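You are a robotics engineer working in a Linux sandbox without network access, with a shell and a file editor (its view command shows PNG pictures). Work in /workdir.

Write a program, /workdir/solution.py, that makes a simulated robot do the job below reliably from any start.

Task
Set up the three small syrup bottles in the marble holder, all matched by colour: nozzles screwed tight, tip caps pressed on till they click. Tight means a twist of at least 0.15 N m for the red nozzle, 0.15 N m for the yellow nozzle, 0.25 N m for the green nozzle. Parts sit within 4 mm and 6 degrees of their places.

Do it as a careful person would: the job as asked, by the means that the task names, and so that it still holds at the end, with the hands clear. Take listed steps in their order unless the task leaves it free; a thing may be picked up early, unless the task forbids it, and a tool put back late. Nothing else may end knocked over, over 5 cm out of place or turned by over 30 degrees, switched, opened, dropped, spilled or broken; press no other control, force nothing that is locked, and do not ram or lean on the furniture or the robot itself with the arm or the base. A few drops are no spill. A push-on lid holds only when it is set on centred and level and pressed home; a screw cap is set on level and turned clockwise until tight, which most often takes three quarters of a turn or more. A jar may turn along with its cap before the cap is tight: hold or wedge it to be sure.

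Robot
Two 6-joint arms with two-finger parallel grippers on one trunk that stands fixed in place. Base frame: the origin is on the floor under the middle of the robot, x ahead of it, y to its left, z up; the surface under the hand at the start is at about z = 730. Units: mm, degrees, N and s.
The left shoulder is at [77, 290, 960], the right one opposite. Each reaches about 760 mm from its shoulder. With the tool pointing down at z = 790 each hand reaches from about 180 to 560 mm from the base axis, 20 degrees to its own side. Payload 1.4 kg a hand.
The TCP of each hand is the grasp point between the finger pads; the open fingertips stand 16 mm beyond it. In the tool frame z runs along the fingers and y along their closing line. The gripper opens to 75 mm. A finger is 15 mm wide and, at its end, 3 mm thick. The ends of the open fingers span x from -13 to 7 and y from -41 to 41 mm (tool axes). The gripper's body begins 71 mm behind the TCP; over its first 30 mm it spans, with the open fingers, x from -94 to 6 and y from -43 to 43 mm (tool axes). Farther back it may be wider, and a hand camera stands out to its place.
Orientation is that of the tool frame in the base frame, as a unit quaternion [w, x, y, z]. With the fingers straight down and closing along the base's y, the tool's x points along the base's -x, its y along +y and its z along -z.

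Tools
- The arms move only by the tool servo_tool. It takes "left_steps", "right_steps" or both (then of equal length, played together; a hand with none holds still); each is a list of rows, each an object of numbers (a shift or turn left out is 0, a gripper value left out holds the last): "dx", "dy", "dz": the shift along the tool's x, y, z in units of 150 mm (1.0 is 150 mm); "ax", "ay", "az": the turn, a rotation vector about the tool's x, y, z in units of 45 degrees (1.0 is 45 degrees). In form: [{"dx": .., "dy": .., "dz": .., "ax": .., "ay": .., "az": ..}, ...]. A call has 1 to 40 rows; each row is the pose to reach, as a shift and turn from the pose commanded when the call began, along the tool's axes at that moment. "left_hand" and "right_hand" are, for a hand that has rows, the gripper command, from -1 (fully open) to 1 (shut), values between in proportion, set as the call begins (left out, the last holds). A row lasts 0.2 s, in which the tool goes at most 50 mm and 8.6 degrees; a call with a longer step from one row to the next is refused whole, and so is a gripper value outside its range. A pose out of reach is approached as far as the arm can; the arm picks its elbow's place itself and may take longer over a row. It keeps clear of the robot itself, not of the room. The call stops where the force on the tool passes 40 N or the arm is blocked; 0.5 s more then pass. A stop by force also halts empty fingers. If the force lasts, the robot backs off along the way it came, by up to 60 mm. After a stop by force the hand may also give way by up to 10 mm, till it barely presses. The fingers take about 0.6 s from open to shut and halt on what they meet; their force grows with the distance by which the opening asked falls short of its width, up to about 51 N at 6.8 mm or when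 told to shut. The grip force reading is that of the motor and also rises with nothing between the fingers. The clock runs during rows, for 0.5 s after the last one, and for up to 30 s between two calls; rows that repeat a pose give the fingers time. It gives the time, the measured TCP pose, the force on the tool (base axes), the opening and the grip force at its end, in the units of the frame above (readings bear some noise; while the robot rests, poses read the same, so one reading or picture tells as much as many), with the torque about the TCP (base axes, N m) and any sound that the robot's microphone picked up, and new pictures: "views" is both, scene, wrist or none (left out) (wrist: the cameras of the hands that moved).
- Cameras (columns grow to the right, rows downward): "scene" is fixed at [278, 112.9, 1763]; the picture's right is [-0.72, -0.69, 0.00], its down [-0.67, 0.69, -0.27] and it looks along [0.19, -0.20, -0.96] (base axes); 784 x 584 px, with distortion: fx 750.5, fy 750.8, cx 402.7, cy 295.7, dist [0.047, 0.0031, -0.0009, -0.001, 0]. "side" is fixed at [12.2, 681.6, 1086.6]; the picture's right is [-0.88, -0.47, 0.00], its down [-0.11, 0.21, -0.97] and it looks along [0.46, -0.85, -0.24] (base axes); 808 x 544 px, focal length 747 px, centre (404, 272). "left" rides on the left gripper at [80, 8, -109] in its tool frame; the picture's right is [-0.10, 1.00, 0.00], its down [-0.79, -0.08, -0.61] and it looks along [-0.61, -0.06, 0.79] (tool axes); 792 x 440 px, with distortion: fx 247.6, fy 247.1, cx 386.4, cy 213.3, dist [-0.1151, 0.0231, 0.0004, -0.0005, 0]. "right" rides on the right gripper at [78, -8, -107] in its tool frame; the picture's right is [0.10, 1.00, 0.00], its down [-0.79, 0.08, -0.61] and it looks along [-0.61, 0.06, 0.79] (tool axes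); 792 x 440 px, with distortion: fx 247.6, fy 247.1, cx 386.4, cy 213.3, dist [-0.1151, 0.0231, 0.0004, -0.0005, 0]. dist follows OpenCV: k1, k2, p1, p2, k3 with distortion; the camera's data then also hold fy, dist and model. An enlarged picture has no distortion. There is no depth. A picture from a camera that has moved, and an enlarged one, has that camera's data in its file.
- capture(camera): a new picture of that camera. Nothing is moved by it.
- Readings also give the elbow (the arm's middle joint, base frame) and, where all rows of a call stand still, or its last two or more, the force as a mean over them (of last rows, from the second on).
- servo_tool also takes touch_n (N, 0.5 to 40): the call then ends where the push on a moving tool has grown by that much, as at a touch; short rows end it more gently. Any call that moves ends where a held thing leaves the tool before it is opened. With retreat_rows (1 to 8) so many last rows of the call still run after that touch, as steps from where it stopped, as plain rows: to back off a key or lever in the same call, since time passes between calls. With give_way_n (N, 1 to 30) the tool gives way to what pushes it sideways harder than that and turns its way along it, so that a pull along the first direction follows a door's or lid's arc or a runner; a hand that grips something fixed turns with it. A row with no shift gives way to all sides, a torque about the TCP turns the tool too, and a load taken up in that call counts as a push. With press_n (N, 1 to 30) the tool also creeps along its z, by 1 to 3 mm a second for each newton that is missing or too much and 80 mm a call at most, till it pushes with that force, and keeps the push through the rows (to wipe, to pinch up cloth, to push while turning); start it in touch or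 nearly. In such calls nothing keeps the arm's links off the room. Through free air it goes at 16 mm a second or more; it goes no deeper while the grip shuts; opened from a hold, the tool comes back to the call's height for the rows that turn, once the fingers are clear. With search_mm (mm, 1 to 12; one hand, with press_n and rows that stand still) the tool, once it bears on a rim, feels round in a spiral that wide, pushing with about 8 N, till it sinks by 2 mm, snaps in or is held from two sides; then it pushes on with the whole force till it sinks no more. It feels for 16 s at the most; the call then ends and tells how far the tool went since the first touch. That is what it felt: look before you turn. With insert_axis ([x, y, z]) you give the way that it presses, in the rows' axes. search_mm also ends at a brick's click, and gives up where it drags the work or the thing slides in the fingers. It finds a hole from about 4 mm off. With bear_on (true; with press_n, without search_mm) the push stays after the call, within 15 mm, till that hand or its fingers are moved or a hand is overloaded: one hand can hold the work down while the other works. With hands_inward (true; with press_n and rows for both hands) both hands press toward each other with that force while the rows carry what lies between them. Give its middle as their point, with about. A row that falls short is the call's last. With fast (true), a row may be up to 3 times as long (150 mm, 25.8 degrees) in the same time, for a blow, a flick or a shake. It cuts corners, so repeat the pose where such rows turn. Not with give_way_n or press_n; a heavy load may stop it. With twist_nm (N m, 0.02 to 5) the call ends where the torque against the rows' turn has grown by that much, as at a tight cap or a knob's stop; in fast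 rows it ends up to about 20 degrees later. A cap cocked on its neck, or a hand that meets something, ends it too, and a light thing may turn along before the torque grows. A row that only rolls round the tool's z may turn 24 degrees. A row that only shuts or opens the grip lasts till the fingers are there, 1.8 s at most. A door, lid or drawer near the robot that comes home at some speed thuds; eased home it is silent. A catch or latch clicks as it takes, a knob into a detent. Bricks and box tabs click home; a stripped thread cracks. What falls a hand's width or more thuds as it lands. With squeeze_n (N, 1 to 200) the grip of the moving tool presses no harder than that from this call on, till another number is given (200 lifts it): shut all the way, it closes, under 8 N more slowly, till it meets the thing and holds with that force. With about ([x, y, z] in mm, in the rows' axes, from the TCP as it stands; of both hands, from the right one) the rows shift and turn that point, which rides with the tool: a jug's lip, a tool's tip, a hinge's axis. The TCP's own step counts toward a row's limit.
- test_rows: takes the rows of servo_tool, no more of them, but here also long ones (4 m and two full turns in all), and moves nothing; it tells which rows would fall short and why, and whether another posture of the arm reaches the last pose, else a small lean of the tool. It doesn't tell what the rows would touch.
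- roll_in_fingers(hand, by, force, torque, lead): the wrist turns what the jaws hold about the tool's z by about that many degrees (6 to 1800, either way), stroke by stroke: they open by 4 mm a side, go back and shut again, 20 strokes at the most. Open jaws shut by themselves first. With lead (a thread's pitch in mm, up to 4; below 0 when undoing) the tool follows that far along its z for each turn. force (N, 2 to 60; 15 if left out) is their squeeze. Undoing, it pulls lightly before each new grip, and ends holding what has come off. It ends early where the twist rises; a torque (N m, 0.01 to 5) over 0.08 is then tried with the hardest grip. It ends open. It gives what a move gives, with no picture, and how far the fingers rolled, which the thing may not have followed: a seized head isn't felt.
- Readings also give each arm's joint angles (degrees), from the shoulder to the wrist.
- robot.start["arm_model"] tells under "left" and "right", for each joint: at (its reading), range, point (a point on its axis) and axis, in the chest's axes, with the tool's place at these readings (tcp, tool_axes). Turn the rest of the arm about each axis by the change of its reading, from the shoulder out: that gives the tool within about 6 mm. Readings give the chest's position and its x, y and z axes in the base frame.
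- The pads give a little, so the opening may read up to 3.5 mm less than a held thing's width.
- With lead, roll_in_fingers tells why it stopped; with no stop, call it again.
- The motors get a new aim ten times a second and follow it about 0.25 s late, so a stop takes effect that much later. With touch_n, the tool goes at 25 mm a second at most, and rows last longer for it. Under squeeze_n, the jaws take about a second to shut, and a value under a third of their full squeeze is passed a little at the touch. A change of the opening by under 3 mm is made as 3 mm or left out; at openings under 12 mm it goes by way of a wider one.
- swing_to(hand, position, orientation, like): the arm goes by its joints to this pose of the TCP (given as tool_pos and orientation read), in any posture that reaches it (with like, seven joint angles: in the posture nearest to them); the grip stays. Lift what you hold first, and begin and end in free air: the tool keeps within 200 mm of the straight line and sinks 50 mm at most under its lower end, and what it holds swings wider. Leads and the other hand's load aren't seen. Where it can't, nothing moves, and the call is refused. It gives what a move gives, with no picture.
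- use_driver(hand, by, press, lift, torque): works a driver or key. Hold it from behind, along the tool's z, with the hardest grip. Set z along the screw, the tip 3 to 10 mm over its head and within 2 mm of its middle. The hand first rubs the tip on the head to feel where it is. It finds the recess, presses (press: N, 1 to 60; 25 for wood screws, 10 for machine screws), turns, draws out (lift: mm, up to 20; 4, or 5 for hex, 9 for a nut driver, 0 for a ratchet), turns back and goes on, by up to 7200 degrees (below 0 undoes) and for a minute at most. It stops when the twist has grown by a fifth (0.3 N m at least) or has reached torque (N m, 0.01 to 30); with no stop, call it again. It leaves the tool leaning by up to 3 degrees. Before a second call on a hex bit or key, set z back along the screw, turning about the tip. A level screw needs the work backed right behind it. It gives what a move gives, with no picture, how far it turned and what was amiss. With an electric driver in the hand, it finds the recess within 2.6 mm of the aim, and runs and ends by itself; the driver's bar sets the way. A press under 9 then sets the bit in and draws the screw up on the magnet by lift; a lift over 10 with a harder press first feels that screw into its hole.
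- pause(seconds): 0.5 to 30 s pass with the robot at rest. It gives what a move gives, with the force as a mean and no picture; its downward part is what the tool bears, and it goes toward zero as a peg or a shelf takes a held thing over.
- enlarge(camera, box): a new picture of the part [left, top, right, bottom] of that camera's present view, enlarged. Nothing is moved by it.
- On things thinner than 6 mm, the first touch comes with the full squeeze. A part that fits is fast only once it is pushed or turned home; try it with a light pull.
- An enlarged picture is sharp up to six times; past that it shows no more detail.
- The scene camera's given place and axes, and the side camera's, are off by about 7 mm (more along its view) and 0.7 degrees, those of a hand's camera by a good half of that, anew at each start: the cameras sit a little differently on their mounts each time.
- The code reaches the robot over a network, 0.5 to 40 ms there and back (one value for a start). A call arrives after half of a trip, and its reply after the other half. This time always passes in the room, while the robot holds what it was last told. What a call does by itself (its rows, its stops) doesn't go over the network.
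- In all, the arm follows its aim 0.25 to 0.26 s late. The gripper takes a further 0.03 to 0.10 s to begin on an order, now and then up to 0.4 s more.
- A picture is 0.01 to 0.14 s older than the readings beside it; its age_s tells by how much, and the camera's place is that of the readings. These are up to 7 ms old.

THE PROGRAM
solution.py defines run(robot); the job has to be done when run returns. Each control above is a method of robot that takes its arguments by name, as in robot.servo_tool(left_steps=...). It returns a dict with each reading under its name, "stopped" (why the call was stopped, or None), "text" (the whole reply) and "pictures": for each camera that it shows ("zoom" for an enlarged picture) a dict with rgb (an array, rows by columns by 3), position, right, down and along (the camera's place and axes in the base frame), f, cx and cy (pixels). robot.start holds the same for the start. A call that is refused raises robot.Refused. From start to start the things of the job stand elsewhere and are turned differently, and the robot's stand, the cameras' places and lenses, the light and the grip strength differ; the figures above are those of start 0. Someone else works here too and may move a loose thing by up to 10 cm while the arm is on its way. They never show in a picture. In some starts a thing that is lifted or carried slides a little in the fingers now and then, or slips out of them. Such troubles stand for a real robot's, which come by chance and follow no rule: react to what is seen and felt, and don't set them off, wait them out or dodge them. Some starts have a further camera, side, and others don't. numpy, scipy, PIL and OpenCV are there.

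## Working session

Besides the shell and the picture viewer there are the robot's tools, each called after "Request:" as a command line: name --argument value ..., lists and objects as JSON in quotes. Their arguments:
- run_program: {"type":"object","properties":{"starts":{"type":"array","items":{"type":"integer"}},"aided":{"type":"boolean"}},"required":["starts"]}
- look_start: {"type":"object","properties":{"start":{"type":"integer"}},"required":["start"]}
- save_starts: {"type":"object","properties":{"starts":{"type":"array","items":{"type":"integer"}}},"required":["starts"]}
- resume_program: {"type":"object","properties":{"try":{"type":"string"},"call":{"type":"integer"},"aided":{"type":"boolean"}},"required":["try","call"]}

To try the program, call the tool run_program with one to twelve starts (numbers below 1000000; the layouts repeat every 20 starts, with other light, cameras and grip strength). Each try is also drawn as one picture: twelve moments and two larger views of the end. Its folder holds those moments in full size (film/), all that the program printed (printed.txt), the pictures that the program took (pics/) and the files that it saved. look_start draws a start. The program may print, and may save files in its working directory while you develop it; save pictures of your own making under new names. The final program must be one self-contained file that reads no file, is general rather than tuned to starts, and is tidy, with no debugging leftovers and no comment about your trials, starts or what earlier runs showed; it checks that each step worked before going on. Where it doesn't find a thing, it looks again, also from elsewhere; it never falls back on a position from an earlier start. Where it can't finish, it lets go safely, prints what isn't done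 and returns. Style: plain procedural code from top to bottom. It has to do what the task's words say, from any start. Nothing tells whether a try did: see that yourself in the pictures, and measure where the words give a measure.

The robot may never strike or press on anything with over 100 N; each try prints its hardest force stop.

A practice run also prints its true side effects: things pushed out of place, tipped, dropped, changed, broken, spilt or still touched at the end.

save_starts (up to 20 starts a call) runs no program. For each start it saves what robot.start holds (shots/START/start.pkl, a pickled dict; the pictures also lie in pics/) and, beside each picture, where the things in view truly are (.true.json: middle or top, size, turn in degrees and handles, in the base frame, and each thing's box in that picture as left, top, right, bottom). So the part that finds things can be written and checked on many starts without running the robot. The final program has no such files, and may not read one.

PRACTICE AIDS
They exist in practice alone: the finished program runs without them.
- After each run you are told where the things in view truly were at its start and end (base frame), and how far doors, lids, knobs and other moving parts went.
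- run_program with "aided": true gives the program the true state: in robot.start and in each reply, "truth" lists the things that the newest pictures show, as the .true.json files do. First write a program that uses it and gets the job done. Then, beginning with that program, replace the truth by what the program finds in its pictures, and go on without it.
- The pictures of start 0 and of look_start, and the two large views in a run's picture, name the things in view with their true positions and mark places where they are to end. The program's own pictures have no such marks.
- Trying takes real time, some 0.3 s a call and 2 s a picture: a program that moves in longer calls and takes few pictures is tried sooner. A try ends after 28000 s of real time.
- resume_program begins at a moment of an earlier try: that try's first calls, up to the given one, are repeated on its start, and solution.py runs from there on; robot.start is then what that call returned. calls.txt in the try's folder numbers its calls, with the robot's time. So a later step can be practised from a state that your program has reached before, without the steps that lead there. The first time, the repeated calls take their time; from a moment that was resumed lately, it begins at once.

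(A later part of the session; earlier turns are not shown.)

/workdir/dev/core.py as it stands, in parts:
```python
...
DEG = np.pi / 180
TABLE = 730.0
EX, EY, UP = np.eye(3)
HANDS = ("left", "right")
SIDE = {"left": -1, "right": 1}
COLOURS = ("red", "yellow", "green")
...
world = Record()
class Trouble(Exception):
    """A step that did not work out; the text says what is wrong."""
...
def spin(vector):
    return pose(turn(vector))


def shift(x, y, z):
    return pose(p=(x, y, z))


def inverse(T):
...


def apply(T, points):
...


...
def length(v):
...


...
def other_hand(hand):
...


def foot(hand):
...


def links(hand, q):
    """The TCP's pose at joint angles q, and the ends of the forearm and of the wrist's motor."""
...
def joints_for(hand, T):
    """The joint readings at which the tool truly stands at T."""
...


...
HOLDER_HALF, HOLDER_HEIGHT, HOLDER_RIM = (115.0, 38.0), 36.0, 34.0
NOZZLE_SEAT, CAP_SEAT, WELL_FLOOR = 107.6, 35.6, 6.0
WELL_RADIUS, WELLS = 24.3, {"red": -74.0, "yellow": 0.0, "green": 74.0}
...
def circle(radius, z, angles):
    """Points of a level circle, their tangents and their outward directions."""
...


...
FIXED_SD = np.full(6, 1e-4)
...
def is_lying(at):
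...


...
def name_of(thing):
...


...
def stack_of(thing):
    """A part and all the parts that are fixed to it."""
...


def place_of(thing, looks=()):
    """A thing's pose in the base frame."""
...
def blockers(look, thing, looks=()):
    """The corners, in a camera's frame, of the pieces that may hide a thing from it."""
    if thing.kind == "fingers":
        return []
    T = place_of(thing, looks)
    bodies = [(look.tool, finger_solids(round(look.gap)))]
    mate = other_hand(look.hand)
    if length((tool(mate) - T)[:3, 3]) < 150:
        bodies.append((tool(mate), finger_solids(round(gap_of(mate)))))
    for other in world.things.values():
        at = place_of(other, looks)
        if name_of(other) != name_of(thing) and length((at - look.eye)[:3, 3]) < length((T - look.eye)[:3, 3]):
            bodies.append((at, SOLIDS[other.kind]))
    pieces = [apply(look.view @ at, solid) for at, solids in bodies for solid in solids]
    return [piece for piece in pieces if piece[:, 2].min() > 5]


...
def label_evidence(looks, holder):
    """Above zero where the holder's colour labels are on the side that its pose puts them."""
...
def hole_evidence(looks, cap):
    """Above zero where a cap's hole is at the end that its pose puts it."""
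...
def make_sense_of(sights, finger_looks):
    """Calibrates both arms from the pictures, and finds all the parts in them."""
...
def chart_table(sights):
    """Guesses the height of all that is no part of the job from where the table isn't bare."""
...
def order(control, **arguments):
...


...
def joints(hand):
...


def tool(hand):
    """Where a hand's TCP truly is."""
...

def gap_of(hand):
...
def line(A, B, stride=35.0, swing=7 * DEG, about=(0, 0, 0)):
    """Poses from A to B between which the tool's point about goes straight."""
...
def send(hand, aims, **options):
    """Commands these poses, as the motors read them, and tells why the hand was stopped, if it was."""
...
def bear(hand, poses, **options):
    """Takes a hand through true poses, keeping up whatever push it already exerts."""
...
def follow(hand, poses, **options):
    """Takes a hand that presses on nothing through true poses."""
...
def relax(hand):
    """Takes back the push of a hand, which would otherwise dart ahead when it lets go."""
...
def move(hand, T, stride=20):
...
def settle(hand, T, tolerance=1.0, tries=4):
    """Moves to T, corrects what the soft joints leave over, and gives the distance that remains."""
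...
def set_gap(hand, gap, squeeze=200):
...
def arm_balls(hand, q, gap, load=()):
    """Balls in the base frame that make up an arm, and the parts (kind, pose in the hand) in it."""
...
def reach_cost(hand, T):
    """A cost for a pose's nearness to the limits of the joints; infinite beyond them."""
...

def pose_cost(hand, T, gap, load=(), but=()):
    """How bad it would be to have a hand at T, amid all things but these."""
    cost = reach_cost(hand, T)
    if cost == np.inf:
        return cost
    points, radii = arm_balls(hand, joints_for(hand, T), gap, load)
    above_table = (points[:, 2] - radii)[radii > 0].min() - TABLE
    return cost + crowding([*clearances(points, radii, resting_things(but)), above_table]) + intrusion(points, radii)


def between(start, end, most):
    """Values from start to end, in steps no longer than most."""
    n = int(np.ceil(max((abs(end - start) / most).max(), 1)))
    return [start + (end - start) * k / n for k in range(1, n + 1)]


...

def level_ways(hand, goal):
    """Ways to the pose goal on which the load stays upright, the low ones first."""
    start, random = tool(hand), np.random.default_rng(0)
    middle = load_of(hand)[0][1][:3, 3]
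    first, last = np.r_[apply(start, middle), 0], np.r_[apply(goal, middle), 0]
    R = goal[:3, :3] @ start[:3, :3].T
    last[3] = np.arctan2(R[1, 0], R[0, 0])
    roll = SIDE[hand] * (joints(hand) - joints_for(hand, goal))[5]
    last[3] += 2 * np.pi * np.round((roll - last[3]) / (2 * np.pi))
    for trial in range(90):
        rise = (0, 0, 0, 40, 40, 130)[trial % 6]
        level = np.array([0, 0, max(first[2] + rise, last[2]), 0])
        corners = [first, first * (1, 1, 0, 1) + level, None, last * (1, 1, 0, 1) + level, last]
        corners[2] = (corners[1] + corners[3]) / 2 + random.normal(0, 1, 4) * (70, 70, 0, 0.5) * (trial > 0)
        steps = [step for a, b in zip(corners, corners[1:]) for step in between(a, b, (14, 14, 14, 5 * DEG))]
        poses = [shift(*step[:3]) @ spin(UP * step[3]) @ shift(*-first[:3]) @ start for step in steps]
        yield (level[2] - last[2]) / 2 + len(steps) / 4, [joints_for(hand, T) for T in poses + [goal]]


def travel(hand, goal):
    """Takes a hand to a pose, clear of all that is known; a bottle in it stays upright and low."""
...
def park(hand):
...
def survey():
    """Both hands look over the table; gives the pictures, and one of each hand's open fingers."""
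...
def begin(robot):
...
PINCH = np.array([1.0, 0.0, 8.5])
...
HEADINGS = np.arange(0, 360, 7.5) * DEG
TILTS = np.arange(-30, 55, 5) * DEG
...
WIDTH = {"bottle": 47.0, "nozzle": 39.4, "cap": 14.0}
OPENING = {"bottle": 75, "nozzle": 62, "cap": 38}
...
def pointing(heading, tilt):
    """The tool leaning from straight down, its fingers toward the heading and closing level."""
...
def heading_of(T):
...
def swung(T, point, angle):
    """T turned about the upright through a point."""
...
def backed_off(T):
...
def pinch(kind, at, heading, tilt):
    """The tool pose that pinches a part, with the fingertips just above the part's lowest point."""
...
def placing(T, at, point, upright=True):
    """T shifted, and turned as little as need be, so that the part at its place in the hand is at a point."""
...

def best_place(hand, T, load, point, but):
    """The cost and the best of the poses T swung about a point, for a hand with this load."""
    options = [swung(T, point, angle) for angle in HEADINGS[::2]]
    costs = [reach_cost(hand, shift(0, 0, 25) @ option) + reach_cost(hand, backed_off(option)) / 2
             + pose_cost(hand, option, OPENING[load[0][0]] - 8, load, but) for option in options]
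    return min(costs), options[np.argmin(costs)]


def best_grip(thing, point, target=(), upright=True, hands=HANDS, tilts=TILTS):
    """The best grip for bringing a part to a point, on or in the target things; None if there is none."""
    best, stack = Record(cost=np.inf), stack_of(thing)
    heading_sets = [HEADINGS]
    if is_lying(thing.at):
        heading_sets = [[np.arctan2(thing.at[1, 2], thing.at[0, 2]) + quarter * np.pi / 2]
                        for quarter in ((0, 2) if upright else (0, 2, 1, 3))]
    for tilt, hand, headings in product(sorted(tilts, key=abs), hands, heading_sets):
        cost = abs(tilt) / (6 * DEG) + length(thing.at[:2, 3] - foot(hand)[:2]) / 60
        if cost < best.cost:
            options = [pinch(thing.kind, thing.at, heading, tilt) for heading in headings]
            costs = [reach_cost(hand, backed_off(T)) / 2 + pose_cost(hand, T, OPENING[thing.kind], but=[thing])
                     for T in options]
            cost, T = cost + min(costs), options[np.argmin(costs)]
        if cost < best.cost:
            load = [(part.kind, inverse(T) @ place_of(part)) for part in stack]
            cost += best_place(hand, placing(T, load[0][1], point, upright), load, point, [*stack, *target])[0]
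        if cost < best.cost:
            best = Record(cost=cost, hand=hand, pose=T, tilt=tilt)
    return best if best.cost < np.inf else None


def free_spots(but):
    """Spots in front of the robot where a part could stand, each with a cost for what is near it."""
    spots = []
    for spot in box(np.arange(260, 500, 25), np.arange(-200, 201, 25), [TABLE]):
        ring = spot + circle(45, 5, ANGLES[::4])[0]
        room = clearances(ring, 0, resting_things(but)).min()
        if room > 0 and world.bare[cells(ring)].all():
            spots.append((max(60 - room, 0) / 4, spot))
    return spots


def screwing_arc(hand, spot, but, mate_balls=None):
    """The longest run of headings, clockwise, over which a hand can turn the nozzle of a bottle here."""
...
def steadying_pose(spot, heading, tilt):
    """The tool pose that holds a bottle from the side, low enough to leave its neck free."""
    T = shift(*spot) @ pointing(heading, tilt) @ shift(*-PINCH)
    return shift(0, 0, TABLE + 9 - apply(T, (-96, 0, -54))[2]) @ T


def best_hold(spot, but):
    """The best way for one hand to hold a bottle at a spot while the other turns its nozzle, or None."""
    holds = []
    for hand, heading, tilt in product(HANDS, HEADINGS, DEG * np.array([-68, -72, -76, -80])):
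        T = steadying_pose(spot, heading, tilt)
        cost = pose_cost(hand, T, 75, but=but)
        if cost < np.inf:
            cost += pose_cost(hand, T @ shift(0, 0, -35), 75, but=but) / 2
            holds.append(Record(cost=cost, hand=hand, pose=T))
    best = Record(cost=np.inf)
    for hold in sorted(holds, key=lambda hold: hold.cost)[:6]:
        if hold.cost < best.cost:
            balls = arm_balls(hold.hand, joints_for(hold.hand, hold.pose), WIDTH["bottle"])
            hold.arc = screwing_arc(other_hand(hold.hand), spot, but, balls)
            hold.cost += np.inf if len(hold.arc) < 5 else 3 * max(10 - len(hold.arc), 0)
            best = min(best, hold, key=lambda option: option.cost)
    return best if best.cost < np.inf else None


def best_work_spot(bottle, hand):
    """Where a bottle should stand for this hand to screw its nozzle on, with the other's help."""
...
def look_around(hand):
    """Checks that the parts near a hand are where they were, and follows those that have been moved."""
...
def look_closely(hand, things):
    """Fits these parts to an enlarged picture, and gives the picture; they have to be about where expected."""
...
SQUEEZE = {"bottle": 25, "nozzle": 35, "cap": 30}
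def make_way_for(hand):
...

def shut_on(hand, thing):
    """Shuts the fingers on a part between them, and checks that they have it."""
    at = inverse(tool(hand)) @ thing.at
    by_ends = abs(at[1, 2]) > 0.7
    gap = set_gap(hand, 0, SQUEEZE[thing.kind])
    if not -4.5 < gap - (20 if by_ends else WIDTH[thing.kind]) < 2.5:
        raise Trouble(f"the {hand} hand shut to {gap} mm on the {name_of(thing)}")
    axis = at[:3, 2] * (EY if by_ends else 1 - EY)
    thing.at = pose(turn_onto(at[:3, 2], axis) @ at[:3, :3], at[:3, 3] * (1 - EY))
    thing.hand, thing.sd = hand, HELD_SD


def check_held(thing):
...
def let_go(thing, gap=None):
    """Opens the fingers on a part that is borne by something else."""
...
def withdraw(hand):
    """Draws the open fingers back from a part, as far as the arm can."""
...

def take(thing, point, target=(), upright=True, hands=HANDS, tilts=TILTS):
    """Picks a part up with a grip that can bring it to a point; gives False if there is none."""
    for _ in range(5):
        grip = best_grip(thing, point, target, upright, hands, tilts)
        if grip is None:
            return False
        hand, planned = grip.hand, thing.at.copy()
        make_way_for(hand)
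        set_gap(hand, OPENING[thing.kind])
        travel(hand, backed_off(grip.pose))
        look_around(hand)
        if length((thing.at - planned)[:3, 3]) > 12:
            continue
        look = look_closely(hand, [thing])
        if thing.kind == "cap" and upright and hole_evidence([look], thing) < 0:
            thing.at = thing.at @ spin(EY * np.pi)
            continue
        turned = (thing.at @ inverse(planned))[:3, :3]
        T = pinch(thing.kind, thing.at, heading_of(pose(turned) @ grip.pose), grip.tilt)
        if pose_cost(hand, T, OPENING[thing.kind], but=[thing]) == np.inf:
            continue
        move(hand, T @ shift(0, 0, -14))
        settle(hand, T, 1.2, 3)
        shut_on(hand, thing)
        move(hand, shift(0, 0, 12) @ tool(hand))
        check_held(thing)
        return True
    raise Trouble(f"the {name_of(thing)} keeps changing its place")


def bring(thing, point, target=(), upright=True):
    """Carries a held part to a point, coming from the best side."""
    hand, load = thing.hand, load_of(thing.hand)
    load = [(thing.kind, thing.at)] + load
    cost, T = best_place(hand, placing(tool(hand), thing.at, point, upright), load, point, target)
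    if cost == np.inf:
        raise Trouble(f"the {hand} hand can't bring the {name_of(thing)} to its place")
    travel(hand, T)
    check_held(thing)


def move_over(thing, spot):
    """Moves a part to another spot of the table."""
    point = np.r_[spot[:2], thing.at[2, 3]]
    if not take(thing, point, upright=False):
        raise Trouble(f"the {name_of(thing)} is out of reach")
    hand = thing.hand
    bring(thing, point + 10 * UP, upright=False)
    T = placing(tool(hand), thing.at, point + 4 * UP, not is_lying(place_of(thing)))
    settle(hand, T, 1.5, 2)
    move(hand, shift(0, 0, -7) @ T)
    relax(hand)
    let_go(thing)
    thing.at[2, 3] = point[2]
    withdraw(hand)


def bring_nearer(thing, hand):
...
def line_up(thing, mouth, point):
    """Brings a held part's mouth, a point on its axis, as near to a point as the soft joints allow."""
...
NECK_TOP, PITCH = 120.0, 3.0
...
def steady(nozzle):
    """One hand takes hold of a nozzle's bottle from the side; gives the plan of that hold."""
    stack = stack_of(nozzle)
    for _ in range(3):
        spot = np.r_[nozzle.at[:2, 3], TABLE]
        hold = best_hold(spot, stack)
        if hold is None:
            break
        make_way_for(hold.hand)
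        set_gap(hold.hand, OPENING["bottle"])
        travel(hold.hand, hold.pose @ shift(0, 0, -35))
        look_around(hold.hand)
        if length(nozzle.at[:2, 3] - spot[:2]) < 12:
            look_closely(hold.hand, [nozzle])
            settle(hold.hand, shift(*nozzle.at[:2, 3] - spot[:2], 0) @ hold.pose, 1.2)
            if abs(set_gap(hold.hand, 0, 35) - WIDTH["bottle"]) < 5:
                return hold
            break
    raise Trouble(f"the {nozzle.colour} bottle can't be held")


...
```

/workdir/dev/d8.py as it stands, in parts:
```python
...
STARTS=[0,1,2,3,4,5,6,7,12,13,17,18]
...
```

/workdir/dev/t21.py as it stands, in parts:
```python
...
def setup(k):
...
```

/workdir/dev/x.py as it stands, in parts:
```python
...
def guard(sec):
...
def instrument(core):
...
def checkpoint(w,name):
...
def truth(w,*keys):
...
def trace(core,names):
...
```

```bash
cd /workdir; d=$(ls -d runs/* | tail -1); echo $d; grep -v "shut_on\|grip_again" $d/log.txt | cut -c1-230
```

```text
runs/013_start0
 [167-168 t278 cpu0.1] look_closely right ['red nozzle'] -> ok red nozzle fit 0.88/50 [305.8  68.7 840.6] | rN [306, 70, 857] y174 t1
  * cmd 3 q7 40 N [307.3  67.3 841.3] F [4.7 5.8 2.5] Mz 0.24 j7 -0.04 gap 37.7 rB [306, 70, 790] y6 t1 rN [305, 70, 857] y173 t1
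     L [0.32, -0.04, -0.2] [ 11.5  44.  136.4 -10.   24.5  98.1] []
  * cmd 6 q7 42 N [306.7  67.4 840.9] F [1.3 0.9 0.7] Mz 0.25 j7 -0.22 gap 37.7 rB [306, 70, 790] y6 t1 rN [305, 71, 857] y170 t1
     L [-0.05, 0.03, -0.23] [ 11.5  44.  136.5 -10.2  24.5  98.3] []
  * cmd 9 q7 45 N [306.1  67.4 840.6] F [1.3 1.6 1.6] Mz 0.20 j7 -0.14 gap 37.7 rB [306, 70, 790] y6 t1 rN [305, 70, 857] y167 t1
     L [0.28, 0.0, -0.2] [ 11.5  44.  136.5 -10.3  24.4  98.1] []
  * cmd 12 q7 47 N [305.9  67.7 840.8] F [4.2 3.7 1.7] Mz 0.30 j7 -0.15 gap 37.7 rB [306, 70, 790] y6 t1 rN [305, 71, 857] y164 t1
     L [-0.08, -0.03, -0.27] [ 11.5  44.  136.5 -10.3  24.4  98.1] []
  * cmd 15 q7 50 N [306.2  67.2 840.4] F [1.  1.3 2. ] Mz 0.43 j7 -0.37 gap 37.7 rB [306, 70, 790] y6 t1 rN [305, 70, 857] y162 t1
     L [0.16, 0.06, -0.38] [ 11.5  44.  136.5 -10.3  24.4  98.1] []
  * cmd 18 q7 51 N [305.6  66.9 840.5] F [1.7 1.6 1.7] Mz 0.77 j7 -0.70 gap 37.7 rB [305, 70, 790] y6 t1 rN [304, 70, 857] y161 t1
     L [-0.07, 0.09, -0.72] [ 11.5  44.  136.4  -9.9  24.4  97.5] []
  * cmd 21 q7 52 N [304.4  66.2 840.8] F [1.3 2.  1.4] Mz 1.07 j7 -0.98 gap 37.7 rB [304, 69, 790] y5 t1 rN [302, 69, 857] y160 t1
     L [0.0, 0.12, -0.99] [ 11.7  44.  136.6 -10.3  24.4  97.6] []
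  * cmd 24 q7 54 N [303.6  65.6 840.7] F [1.5 1.3 2.8] Mz 1.06 j7 -1.00 gap 37.7 rB [303, 68, 791] y3 t2 rN [302, 69, 857] y159 t2
     L [0.1, 0.09, -1.08] [ 11.7  44.  136.4  -9.8  24.3  96.9] []
  * cmd 27 q7 57 N [303.   64.7 840.7] F [1.3 0.7 1.7] Mz 1.04 j7 -1.00 gap 37.7 rB [303, 67, 791] y-1 t2 rN [301, 68, 857] y155 t2
     L [0.07, 0.04, -1.0] [ 11.7  44.  136.4  -9.7  24.3  96.5] []
  * cmd 30 q7 61 N [302.4  63.5 840.5] F [ 1.4 -0.7  0.1] Mz 0.89 j7 -0.91 gap 37.7 rB [302, 65, 791] y-5 t2 rN [301, 66, 858] y151 t2
     L [0.05, 0.07, -0.85] [ 11.7  44.  136.6 -10.   24.3  96.7] []
  * cmd 33 q7 67 N [303.2  61.5 840.7] F [ 0.6 -0.5  1.2] Mz 0.37 j7 -0.39 gap 37.7 rB [302, 62, 791] y-12 t2 rN [302, 64, 858] y144 t2
     L [0.03, -0.02, -0.38] [ 11.7  43.9 136.6  -9.8  24.4  97.2] []
  * cmd 36 q7 69 N [302.5  61.1 840.5] F [ 2.2 -0.3  1. ] Mz 0.37 j7 -0.35 gap 37.7 rB [302, 61, 791] y-15 t2 rN [302, 63, 858] y141 t2
     L [0.05, -0.07, -0.39] [ 11.7  43.9 136.6  -9.8  24.4  97.1] []
  * cmd 39 q7 71 N [302.6  60.4 840.7] F [2.2 0.1 2.1] Mz 0.52 j7 -0.49 gap 37.7 rB [302, 61, 791] y-17 t2 rN [301, 63, 858] y139 t2
     L [0.03, -0.06, -0.5] [ 11.7  43.9 136.6  -9.8  24.4  97.2] []
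  * cmd 42 q7 73 N [301.8  59.5 840.4] F [ 0.2 -1.2  1.8] Mz 0.69 j7 -0.74 gap 37.7 rB [301, 60, 791] y-18 t2 rN [300, 62, 858] y137 t2
     L [0.07, -0.01, -0.6] [ 11.6  44.  136.9 -10.7  24.2  97.5] []
   [187] servo_tool {} stopped: stopped in row 2 (left hand): the held thing left the tool; the commanded pose is now the measured one
  * cmd 45 q7 80 N [302.1  51.9 841. ] F [ 0.6 -1.7  1.4] Mz 0.05 j7 -0.10 gap 37.7 rB [302, 49, 791] y-28 t4 rN [303, 53, 858] y130 t4
     L [-0.01, -0.01, 0.0] [ 10.9  44.  136.7  -9.9  24.7  98.2] []
t: 296.9
left_tool_pos: [306.1, 80.2, 802.9]
left_orientation: [-0.399, -0.548, 0.637, -0.367]
left_wrist_force: [1.1, 2.9, 1.0]
left_ft_torque: [-0.01, -0.01, 0.0]
left_finger_gap: 0.0
left_gripper_force: 39.5
left_joint angles: [10.9, 44.0, 0.0, 136.7, -9.9, 24.7, 98.2]
left_elbow: [260.0, 262.0, 1150.1]
right_tool_pos: [303.5, 50.5, 859.5]
right_orientation: [-0.011, 0.26, 0.965, -0.042]
right_wrist_force: [0.6, -1.7, 1.4]
right_ft_torque: [-0.08, -0.01, 0.05]
right_finger_gap: 37.7
right_gripper_force: 49.5
right_joint angles: [49.7, 44.7, 0.0, 70.1, 70.1, 90.9, 79.9]
right_elbow: [192.9, -143.1, 1148.0]
right joints allow a turn about the tool's z of: [30.0, -200.0]
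chest position: [0.1, -0.0, 960.1]
chest axes: [[1.0, 0.0, 0.0], [0.0, 1.0, 0.0], [0.0, 0.0, 1.0]]
stopped in row 2 (left hand): the held thing left the tool; the commanded pose is now the measured one
```

```bash
cd /workdir
python3 - <<'E'
p='src/b_vis.py'; s=open(p).read()
s=s.replace('''        if name_of(other) != name_of(thing) and length((at - look.eye)[:3, 3]) < length((T - look.eye)[:3, 3]):
''','''        nearer = length((at - look.eye)[:3, 3]) < length((T - look.eye)[:3, 3])
        if name_of(other) != name_of(thing) and (nearer or thing.kind == "holder"):
''')
s=s.replace("NOZZLE_SEAT, CAP_SEAT, WELL_FLOOR = 107.6, 35.6, 6.0","NECK_TOP, NOZZLE_SEAT, NOZZLE_TIP, CAP_SEAT, WELL_FLOOR, PITCH = 120.0, 107.6, 38.6, 35.6, 6.0, 3.0")
open(p,'w').write(s)

p='src/d_plan.py'; s=open(p).read()
s=s.replace("def pose_cost(hand, T, gap, load=(), but=()):","def pose_cost(hand, T, gap, but=()):")
s=s.replace("points, radii = arm_balls(hand, joints_for(hand, T), gap, load)\n    above","points, radii = arm_balls(hand, joints_for(hand, T), gap)\n    above")
s=s.replace('''def between(start, end, most):
    """Values from start to end, in steps no longer than most."""
    n = int(np.ceil(max((abs(end - start) / most).max(), 1)))''','''def between(start, end, most):
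    """Values from start to end, in steps no longer than most."""
    n = int(np.ceil(max(np.max(abs(end - start) / most), 1)))''')
open(p,'w').write(s)

p='src/e_grip.py'; s=open(p).read()
a=s.index('def best_place'); b=s.index('def free_spots')
s=s[:a]+'''def best_place(hand, T, point, thing):
    """The cost and the best of the poses T swung about a point, for a hand that holds a thing there."""
    options = [swung(T, point, angle) for angle in HEADINGS]
    costs = [reach_cost(hand, shift(0, 0, 42) @ option) / 2 + reach_cost(hand, option @ shift(0, 0, -25)) / 2
             for option in options]
    costs = [cost if cost == np.inf else cost + pose_cost(hand, option, WIDTH[thing.kind] + 8, stack_of(thing))
             for cost, option in zip(costs, options)]
    return min(costs), options[np.argmin(costs)]


def best_grip(thing, point, upright=True, hands=HANDS, tilts=TILTS):
    """The best grip for bringing a part to a point, or None if there is none."""
    best, heading_sets = Record(cost=np.inf), [HEADINGS]
    if is_lying(thing.at):
        heading_sets = [[np.arctan2(thing.at[1, 2], thing.at[0, 2]) + quarter * np.pi / 2]
                        for quarter in ((0, 2) if upright else (0, 2, 1, 3))]
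    for tilt, hand, headings in product(sorted(tilts, key=abs), hands, heading_sets):
        cost = abs(tilt) / (6 * DEG) + length(thing.at[:2, 3] - foot(hand)[:2]) / 60
        if cost < best.cost:
            options = [pinch(thing.kind, thing.at, heading, tilt) for heading in headings]
            costs = [reach_cost(hand, backed_off(T)) / 2 + pose_cost(hand, T, OPENING[thing.kind], [thing])
                     for T in options]
            cost, T = cost + min(costs), options[np.argmin(costs)]
        if cost < best.cost:
            cost += best_place(hand, placing(T, inverse(T) @ thing.at, point, upright), point, thing)[0]
        if cost < best.cost:
            best = Record(cost=cost, hand=hand, pose=T, tilt=tilt)
    return best if best.cost < np.inf else None


'''+s[b:]
s=s.replace('''    T = shift(*spot) @ pointing(heading, tilt) @ shift(*-PINCH)
    return shift(0, 0, TABLE + 9''','''    T = shift(*spot) @ pointing(heading, tilt)
    return shift(0, 0, TABLE + 9''')
s=s.replace("pose_cost(hand, T, 75, but=but)","pose_cost(hand, T, 75, but)").replace("75, but=but) / 2","75, but) / 2")
s=s.replace("hold.pose @ shift(0, 0, -35)","backed_off(hold.pose)").replace("pose_cost(hand, T @ shift(0, 0, -35), 75, but)","pose_cost(hand, T @ shift(0, 0, -40), 75, but)")
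s=s.replace("DEG * np.array([-68, -72, -76, -80])","DEG * np.array([-68, -71, -74, -77, -80])")
open(p,'w').write(s)

p='src/f_act.py'; s=open(p).read()
s=s.replace("def take(thing, point, target=(), upright=True,","def take(thing, point, upright=True,")
s=s.replace("best_grip(thing, point, target, upright, hands, tilts)","best_grip(thing, point, upright, hands, tilts)")
s=s.replace("OPENING[thing.kind], but=[thing])","OPENING[thing.kind], [thing])")
a=s.index('def bring('); b=s.index('def move_over')
s=s[:a]+'''def bring(thing, point, rise, upright=True):
    """Carries a held part till it is some way above a point, coming from the best side."""
    hand = thing.hand
    cost, T = best_place(hand, placing(tool(hand), thing.at, point, upright), point, thing)
    if cost == np.inf:
        raise Trouble(f"the {hand} hand can't bring the {name_of(thing)} to its place")
    travel(hand, shift(0, 0, rise) @ T)
    check_held(thing)


'''+s[b:]
s=s.replace("bring(thing, point + 10 * UP, upright=False)","bring(thing, point, 10, upright=False)")
s=s.replace('''    gap = set_gap(hand, 0, SQUEEZE[thing.kind])''','''    gap = set_gap(hand, 0, squeeze or SQUEEZE[thing.kind])''').replace("def shut_on(hand, thing):","def shut_on(hand, thing, squeeze=None):")
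open(p,'w').write(s)
E
cat > src/g_job.py <<'E'
# ---------------------------------------------------------------- the nozzle

TIGHTENING_TORQUE = 0.48


def height_of(thing):
    return place_of(thing)[2, 3] - TABLE


def screw_path(nozzle, angle, push, step=8 * DEG, wobble=0.0):
    """Tool poses that turn a held nozzle clockwise and push it down by some mm."""
    point = place_of(nozzle)[:3, 3]
    T = placing(tool(nozzle.hand), nozzle.at, point)
    return [shift(*wobble * np.sin(np.pi * a / angle) * circle(1, 0, np.array([4 * np.pi * a / angle]))[0][0]
                  - UP * (push + PITCH * a / (2 * np.pi))) @ swung(T, point, -a) for a in between(0, angle, step)]


def set_nozzle_on(nozzle, bottle):
    """Takes a nozzle to its bottle, and turns it on the rim till it drops onto the thread."""
    hand = min(HANDS, key=lambda hand: length(nozzle.at[:2, 3] - foot(hand)[:2]))
    spot = best_work_spot(bottle, hand)
    if length(spot - bottle.at[:3, 3]) > 5:
        move_over(bottle, spot)
    if not take(nozzle, spot + UP * NOZZLE_SEAT, hands=[hand], tilts=[0]):
        bring_nearer(nozzle, hand)
        if not take(nozzle, spot + UP * NOZZLE_SEAT, hands=[hand], tilts=[0]):
            raise Trouble(f"the {name_of(nozzle)} is out of reach")
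    heading = screwing_arc(hand, spot, [bottle])[0]
    above = bottle.at[:3, 3] + UP * (NECK_TOP + 9)
    T = placing(tool(hand), nozzle.at, above)
    travel(hand, swung(T, above, heading - heading_of(T)))
    check_held(nozzle)
    look_around(hand)
    if length(bottle.at[:2, 3] - above[:2]) > 15:
        raise Trouble(f"the {name_of(bottle)} has been moved")
    for _ in range(4):
        look_closely(hand, [nozzle, bottle])
        for rise in (5, 1.5):
            line_up(nozzle, 0, bottle.at[:3, 3] + UP * (NECK_TOP + rise))
        start = tool(hand)
        move(hand, shift(0, 0, -9) @ start)
        for angle, step, wobble in ((25 * DEG, 8 * DEG, 0), (60 * DEG, 4 * DEG, 2.8)):
            bear(hand, screw_path(nozzle, angle, 5, step, wobble))
            note('turned', hand, nozzle)
            if height_of(nozzle) < NECK_TOP - 4.5:
                bottle.bearer, bottle.at, bottle.sd = nozzle, shift(0, 0, -NOZZLE_SEAT), FIXED_SD
                return run_down(nozzle)
        relax(hand)
        move(hand, shift(0, 0, 10) @ tool(hand))
        move(hand, shift(0, 0, 8) @ start)
        check_held(nozzle)
    raise Trouble(f"the {name_of(nozzle)} doesn't go onto its bottle")


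def grip_again(hand, nozzle, heading):
    """Takes a new hold of a nozzle on its bottle, the open fingers being round it."""
    T, goal = (pinch("nozzle", nozzle.at, h, 0) for h in (heading_of(tool(hand)), heading))
    follow(hand, [swung(T, nozzle.at[:3, 3], a) for a in between(0, swing_angle(hand, goal), 8 * DEG)])
    look_closely(hand, [nozzle])
    settle(hand, pinch("nozzle", nozzle.at, heading, 0), 1.2, 3)
    shut_on(hand, nozzle, 200)


def run_down(nozzle):
    """Screws a nozzle most of the way down; the push on it keeps its bottle from turning along."""
    hand, left = nozzle.hand, 430 * DEG
    arc = screwing_arc(hand, place_of(nozzle)[:3, 3] * (1, 1, 0) + TABLE * UP, stack_of(nozzle))
    relax(hand)
    while left > 20 * DEG and len(arc) > 5:
        if nozzle.hand is None:
            grip_again(hand, nozzle, arc[0])
        angle = np.clip(-swing_angle(hand, pinch("nozzle", place_of(nozzle), arc[-1], 0)), 10 * DEG, left)
        follow(hand, screw_path(nozzle, angle, 20))
        note('ran %.0f' % (angle / DEG), hand, nozzle)
        relax(hand)
        let_go(nozzle, 54)
        left -= angle
    if nozzle.hand:
        let_go(nozzle)
    withdraw(hand)


def steady(nozzle):
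    """One hand takes hold of a nozzle's bottle from the side; gives the plan of that hold."""
    for _ in range(3):
        spot = np.r_[nozzle.at[:2, 3], TABLE]
        hold = best_hold(spot, stack_of(nozzle))
        if hold is None:
            break
        make_way_for(hold.hand)
        set_gap(hold.hand, OPENING["bottle"])
        travel(hold.hand, hold.pose @ shift(0, 0, -40))
        look_around(hold.hand)
        if length(nozzle.at[:2, 3] - spot[:2]) < 12:
            look_closely(hold.hand, [nozzle])
            settle(hold.hand, shift(*nozzle.at[:2, 3] - spot[:2], 0) @ hold.pose, 1.2)
            if abs(set_gap(hold.hand, 0) - WIDTH["bottle"]) < 5:
                return hold
            break
    raise Trouble(f"the {nozzle.colour} bottle can't be held")


def twist_on(hand):
    """The clockwise twist between the hands, as both of them feel it."""
    return (world.now[hand + "_ft_torque"][2] - world.now[other_hand(hand) + "_ft_torque"][2]) / 2


def tightening_stroke(nozzle, arc):
    """Turns briskly till the nozzle resists, then step by step; tells whether it has become tight."""
    hand, at_rest = nozzle.hand, twist_on(nozzle.hand)
    stopped = follow(hand, screw_path(nozzle, arc[0] - arc[-1], 3, 5 * DEG), twist_nm=0.15)
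    note('stroke', hand, nozzle)
    left = (heading_of(tool(hand)) - arc[-1] + np.pi) % (2 * np.pi) - np.pi
    for T in screw_path(nozzle, left + 3 * DEG, 0, 2 * DEG) if stopped and left > 0 else ():
        send(hand, [links(hand, joints_for(hand, T))[0]] * 2)
        note('step %.2f' % (twist_on(hand) - at_rest), hand, nozzle)
        if twist_on(hand) - at_rest > TIGHTENING_TORQUE:
            return True
    return False


def tighten(nozzle):
    """One hand holds the bottle while the other turns its nozzle till it is tight."""
    hold = steady(nozzle)
    hand, tight = other_hand(hold.hand), False
    set_gap(hand, 56)
    travel(hand, shift(0, 0, 25) @ pinch("nozzle", nozzle.at, hold.arc[0], 0))
    look_closely(hand, [nozzle])
    for _ in range(16):
        grip_again(hand, nozzle, hold.arc[0])
        tight = tightening_stroke(nozzle, hold.arc)
        relax(hand)
        let_go(nozzle, 56)
        if tight or gap_of(hold.hand) < WIDTH["bottle"] - 5:
            break
    withdraw(hand)
    park(hand)
    set_gap(hold.hand, OPENING["bottle"])
    withdraw(hold.hand)
    if not tight or height_of(nozzle) > NOZZLE_SEAT + 5:
        raise Trouble(f"the {name_of(nozzle)} doesn't get tight")
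    nozzle.at[2, 3] = TABLE + NOZZLE_SEAT


# ---------------------------------------------------------------- the cap, and the holder

CAP_TILTS = TILTS[TILTS > -12 * DEG]


def press_cap_on(cap, nozzle):
    seat = nozzle.at[:3, 3] + UP * CAP_SEAT
    for _ in range(3):
        if take(cap, seat, tilts=CAP_TILTS):
            break
        bring_nearer(cap, min(HANDS, key=lambda hand: length(cap.at[:2, 3] - foot(hand)[:2])))
    else:
        raise Trouble(f"the {name_of(cap)} can't be taken the right way round")
    hand = cap.hand
    bring(cap, seat, 22)
    look_around(hand)
    for _ in range(4):
        look = look_closely(hand, [cap, nozzle])
        hole_evidence([look], cap)
        tip = nozzle.at[:3, 3] + UP * NOZZLE_TIP
        for rise in (6, 2.5):
            line_up(cap, -10, tip + UP * rise)
        move(hand, shift(0, 0, -12) @ tool(hand))
        note('cap lowered', hand, cap)
        if height_of(cap) - height_of(nozzle) - 10 < NOZZLE_TIP - 4:
            break
        relax(hand)
        move(hand, shift(0, 0, 10) @ tool(hand))
    for k in range(12):
        bear(hand, [shift(0, 0, -4) @ tool(hand)] * 2)
        note('press', hand, cap)
        if 'click' in world.now['text'] or world.now[hand + '_wrist_force'][2] > 30:
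            break
    relax(hand)
    let_go(cap, 30)
    cap.bearer, cap.at, cap.sd = nozzle, shift(0, 0, CAP_SEAT), FIXED_SD
    withdraw(hand)


def well_of(colour):
    return apply(world.things["holder", None].at, EX * WELLS[colour])


def seat_bottle(nozzle):
    holder, bottle = world.things["holder", None], world.things["bottle", nozzle.colour]
    if not take(nozzle, well_of(nozzle.colour) + UP * (WELL_FLOOR + NOZZLE_SEAT)):
        raise Trouble(f"the {nozzle.colour} well is out of reach")
    hand = nozzle.hand
    for _ in range(4):
        well = well_of(nozzle.colour)
        bring(nozzle, well + UP * (WELL_FLOOR + NOZZLE_SEAT), HOLDER_HEIGHT - WELL_FLOOR + 12)
        look_around(hand)
        if length(well_of(nozzle.colour) - well) < 10:
            break
    for _ in range(4):
        look_closely(hand, [nozzle, bottle, holder])
        for rise in (7, 3):
            line_up(nozzle, -NOZZLE_SEAT, well_of(nozzle.colour) + UP * (HOLDER_HEIGHT + rise))
        move(hand, shift(0, 0, -18) @ tool(hand), 5)
        note('in well', hand, bottle)
        if height_of(bottle) < HOLDER_RIM - 4:
            break
        relax(hand)
        move(hand, shift(0, 0, 12) @ tool(hand))
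    bear(hand, line(tool(hand), shift(0, 0, -4 - height_of(bottle)) @ tool(hand), 6))
    note('on floor', hand, bottle)
    relax(hand)
    let_go(nozzle, 56)
    withdraw(hand)


def find_everything():
    sights, finger_looks = survey()
    make_sense_of(sights, finger_looks)
    holder = world.things["holder", None]
    if label_evidence(sights, holder) < 0:
        holder.at = holder.at @ spin(UP * np.pi)
    chart_table(sights)


def note(*a):
    pass
E
python3 - <<'E'
p='/workdir/src/d_plan.py'; s=open(p).read()
s=s.replace('''    R = goal[:3, :3] @ start[:3, :3].T
    last[3] = np.arctan2(R[1, 0], R[0, 0])
    roll = SIDE[hand] * (joints(hand) - joints_for(hand, goal))[5]
    last[3] += 2 * np.pi * np.round((roll - last[3]) / (2 * np.pi))
''','')
s=s.replace("np.r_[apply(goal, middle), 0]","np.r_[apply(goal, middle), swing_angle(hand, goal)]")
s=s.replace('''def level_ways(''','''def swing_angle(hand, goal):
    """How far a hand has to turn about the upright to head like the pose goal, the way its wrist allows."""
    R = goal[:3, :3] @ tool(hand)[:3, :3].T
    angle, roll = np.arctan2(R[1, 0], R[0, 0]), SIDE[hand] * (joints(hand) - joints_for(hand, goal))[5]
    return angle + 2 * np.pi * np.round((roll - angle) / (2 * np.pi))


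def level_ways(''')
open(p,'w').write(s)
E
sh dev/build.sh
cat > solution.py <<'E'
import sys; sys.path.insert(0,'/workdir/dev')
from x import *
import core; instrument(core)
trace(core,['best_grip','take','travel','look_closely','seek','move_over','line_up','best_work_spot','hole_evidence','steady','set_nozzle_on','tighten','press_cap_on','seat_bottle'])
from core import *
def note(tag,h,t):
    F=np.array(world.now[h+'_wrist_force']); M=np.array(world.now[h+'_ft_torque'])
    print('  *',tag,'q7 %.0f'%(joints(h)[5]/DEG),name_of(t),place_of(t)[:3,3].round(1),'F',F,'Mz %.2f'%M[2],'gap',gap_of(h),truth(world,*[(k,t.colour) for k in (('bottle','nozzle') if t.kind!='cap' else ('nozzle','cap'))]),[l for l in world.now['text'].split('\n') if 'sound' in l or 'click' in l] or '',flush=True)
core.note=note
def run(robot):
    guard(2400); begin(robot); find_everything(); checkpoint(world,'c0')
    for col in sorted(COLOURS,key=lambda c:-well_of(c)[0])[:1]:
        N,B,C=[world.things[k,col] for k in ('nozzle','bottle','cap')]
        core.set_nozzle_on(N,B); checkpoint(world,'c1')
        core.tighten(N); checkpoint(world,'c2')
        core.press_cap_on(C,N); checkpoint(world,'c3')
        core.seat_bottle(N); checkpoint(world,'c4')
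    order('capture',camera='scene'); print(truth(world,*[(k,col) for k in ('nozzle','bottle','cap')],('holder',None)))
E
cat > dev/t25.py <<'E'
from t21 import *
for k in STARTS:
    setup(k); t0=time.time(); out=[]
    for c in COLOURS:
        B,N,C=[world.things[q,c] for q in ('bottle','nozzle','cap')]
        try: spot=best_work_spot(B,'right'); h=best_hold(spot,[B]); out.append('%s %s %s%d c%.0f a%d'%(c[0],spot[:2],h.hand[0],len(h.arc),h.cost,len(screwing_arc('right',spot,[B]))))
        except Trouble as e: out.append(str(e))
    print(k,'%.0fs'%(time.time()-t0),' | '.join(out),flush=True)
E
cd dev; timeout 400 python3 t25.py
```

```text
0 20s r [360. -25.] r6 c22 a23 | y [360. -25.] r6 c22 a23 | g [360. -25.] r6 c22 a23
1 18s r [385.  25.] l6 c13 a23 | y [385.  25.] l6 c13 a23 | g [385.  25.] l6 c13 a23
2 24s r [385.  25.] l6 c14 a23 | y [410.   0.] l6 c14 a23 | g [410. -25.] l6 c16 a23
3 10s r [360.  25.] l6 c17 a23 | y [360.  25.] l6 c17 a23 | g [360.  25.] l6 c17 a23
4 21s r [360. -75.] r5 c22 a23 | y [360. -75.] r5 c22 a23 | g [360. -75.] r5 c22 a23
5 8s r [385.  25.] l6 c13 a23 | y [385.  25.] l6 c13 a23 | g [385.  25.] l6 c13 a23
6 22s r [ 310. -125.] r5 c19 a17 | y [ 310. -125.] r5 c19 a17 | g [ 310. -125.] r5 c19 a17
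7 14s r [360. -75.] r5 c22 a23 | y [360. -75.] r5 c22 a23 | g [360. -75.] r5 c22 a23
12 33s r [335.  75.] l5 c24 a23 | y [335.  75.] l7 c22 a23 | g [335.  75.] l7 c22 a23
13 17s r [385. -25.] r6 c13 a23 | y [385. -25.] r6 c13 a23 | g [385. -25.] r6 c13 a23
17 16s r [360.  25.] l6 c17 a23 | y [360.  25.] l6 c17 a23 | g [360.  25.] l6 c17 a23
18 39s r [410.   0.] l6 c20 a23 | y [410.   0.] l6 c20 a23 | g [410.   0.] l6 c20 a23
```

```bash
cd /workdir; ls; cat solution.py; wc -l src/*.py; cat dev/x.py
```

```text
dev
pics
runs
shots
solution.py
src
start0
import sys; sys.path.insert(0,'/workdir/dev')
from x import *
import core; instrument(core)
trace(core,['best_grip','take','travel','look_closely','seek','move_over','line_up','best_work_spot','hole_evidence','steady','set_nozzle_on','tighten','press_cap_on','seat_bottle'])
from core import *
def note(tag,h,t):
    F=np.array(world.now[h+'_wrist_force']); M=np.array(world.now[h+'_ft_torque'])
    print('  *',tag,'q7 %.0f'%(joints(h)[5]/DEG),name_of(t),place_of(t)[:3,3].round(1),'F',F,'Mz %.2f'%M[2],'gap',gap_of(h),truth(world,*[(k,t.colour) for k in (('bottle','nozzle') if t.kind!='cap' else ('nozzle','cap'))]),[l for l in world.now['text'].split('\n') if 'sound' in l or 'click' in l] or '',flush=True)
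core.note=note
def run(robot):
    guard(2400); begin(robot); find_everything(); checkpoint(world,'c0')
    for col in sorted(COLOURS,key=lambda c:-well_of(c)[0])[:1]:
        N,B,C=[world.things[k,col] for k in ('nozzle','bottle','cap')]
        core.set_nozzle_on(N,B); checkpoint(world,'c1')
        core.tighten(N); checkpoint(world,'c2')
        core.press_cap_on(C,N); checkpoint(world,'c3')
        core.seat_bottle(N); checkpoint(world,'c4')
    order('capture',camera='scene'); print(truth(world,*[(k,col) for k in ('nozzle','bottle','cap')],('holder',None)))
  167 src/a_kin.py
  613 src/b_vis.py
  116 src/c_move.py
  207 src/d_plan.py
  141 src/e_grip.py
  171 src/f_act.py
  226 src/g_job.py
 1641 total
import os; os.environ['OPENBLAS_NUM_THREADS']='1'
import sys, signal, pickle, time
sys.path.insert(0,'/workdir/dev')
import numpy as np
np.set_printoptions(precision=2,suppress=True,linewidth=170)
def guard(sec):
    sys.stdout=open('log.txt','w',buffering=1)
    def boom(*a): raise TimeoutError('wall-clock guard')
    signal.signal(signal.SIGALRM,boom); signal.alarm(sec)
def instrument(core):
    w=core.world; plain=core.order; w.calls=0; w.verbose=False
    def order(control,**k):
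        r=plain(control,**k); w.calls+=1
        if w.verbose or r.get('stopped'): print('   [%d]'%w.calls,control,{a:b for a,b in k.items() if 'steps' not in a},'stopped:',r.get('stopped'))
        return r
    core.order=order
def checkpoint(w,name):
    pickle.dump({k:v for k,v in vars(w).items() if k not in('robot','now')},open(name+'.pkl','wb')); print('checkpoint',name,'call',w.calls,flush=True)
def restore(w,robot,path):
    vars(w).update(pickle.load(open(path,'rb'))); w.robot=robot; w.now=dict(robot.start)
def tru(w,word):
    return ' '.join('%s %s yaw %s tilt %s|'%(t['name'][:12],t['centre'],t['yaw'],t['tilt']) for t in w.now.get('truth',[]) if any(x in t['name'] for x in word))
NAMES={'small tea syrup bottle':('bottle','yellow'),'small hibiscus syrup bottle':('bottle','red'),'small mint syrup bottle':('bottle','green'),'syrup holder':('holder',None)}
for c in ('red','yellow','green'): NAMES[c+' nozzle']=('nozzle',c); NAMES[c+' tip cap']=('cap',c)
def truth(w,*keys):
    t={NAMES.get(x['name']):x for x in w.now.get('truth',[])}
    return ' '.join('%s%s %s y%d t%d'%((k[1] or '-')[0],k[0][0].upper(),[int(v) for v in t[k]['centre']],t[k]['yaw'],t[k]['tilt']) for k in keys if k in t)
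def trace(core,names):
    w=core.world; w.depth=0
    def short(a):
        if hasattr(a,'kind'): return core.name_of(a)
        if isinstance(a,list) and a and hasattr(a[0],'kind'): return [core.name_of(t) for t in a]
        if isinstance(a,np.ndarray): return (a[:3,3] if a.shape==(4,4) else a).round(1) if a.size<17 else '..'
        if isinstance(a,list): return '[%d]'%len(a)
        return round(a,2) if isinstance(a,float) else a
    def wrap(n,f):
        def g(*a,**k):
            t0=time.process_time(); c0=w.calls; w.depth+=1; r='RAISED'
            try: r=f(*a,**k); return r
            finally:
                w.depth-=1; extra=''
                if n=='look_closely': extra=' '.join('%s fit %.2f/%d %s'%(core.name_of(t),t.fit,t.shown,core.place_of(t)[:3,3].round(1)) for t in a[1])+' | '+truth(w,*[(t.kind,t.colour) for t in a[1]]); r='ok' if r!='RAISED' else r
                if n=='best_grip' and r: r='%s cost %.0f head %.0f tilt %.0f'%(r.hand,r.cost,core.heading_of(r.pose)/core.DEG,r.tilt/core.DEG) if r!='RAISED' else r
                if n in('best_hold','steady') and r and r!='RAISED': r='%s cost %.0f head %.0f arc %d z %.0f'%(r.hand,r.cost,core.heading_of(r.pose)/core.DEG,len(r.arc),r.pose[2,3]-730)
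                if n=='line_up': extra='err %s'%(a[2]-(core.place_of(a[0])@core.shift(0,0,a[1]))[:3,3]).round(1)
                print('%s[%d-%d t%.0f cpu%.1f] %s'%(' '*w.depth,c0,w.calls,w.now['t'],time.process_time()-t0,n),*[short(x) for x in a[:3]],'->',short(r),extra,flush=True)
        return g
    for n in names: setattr(core,n,wrap(n,getattr(core,n)))
```

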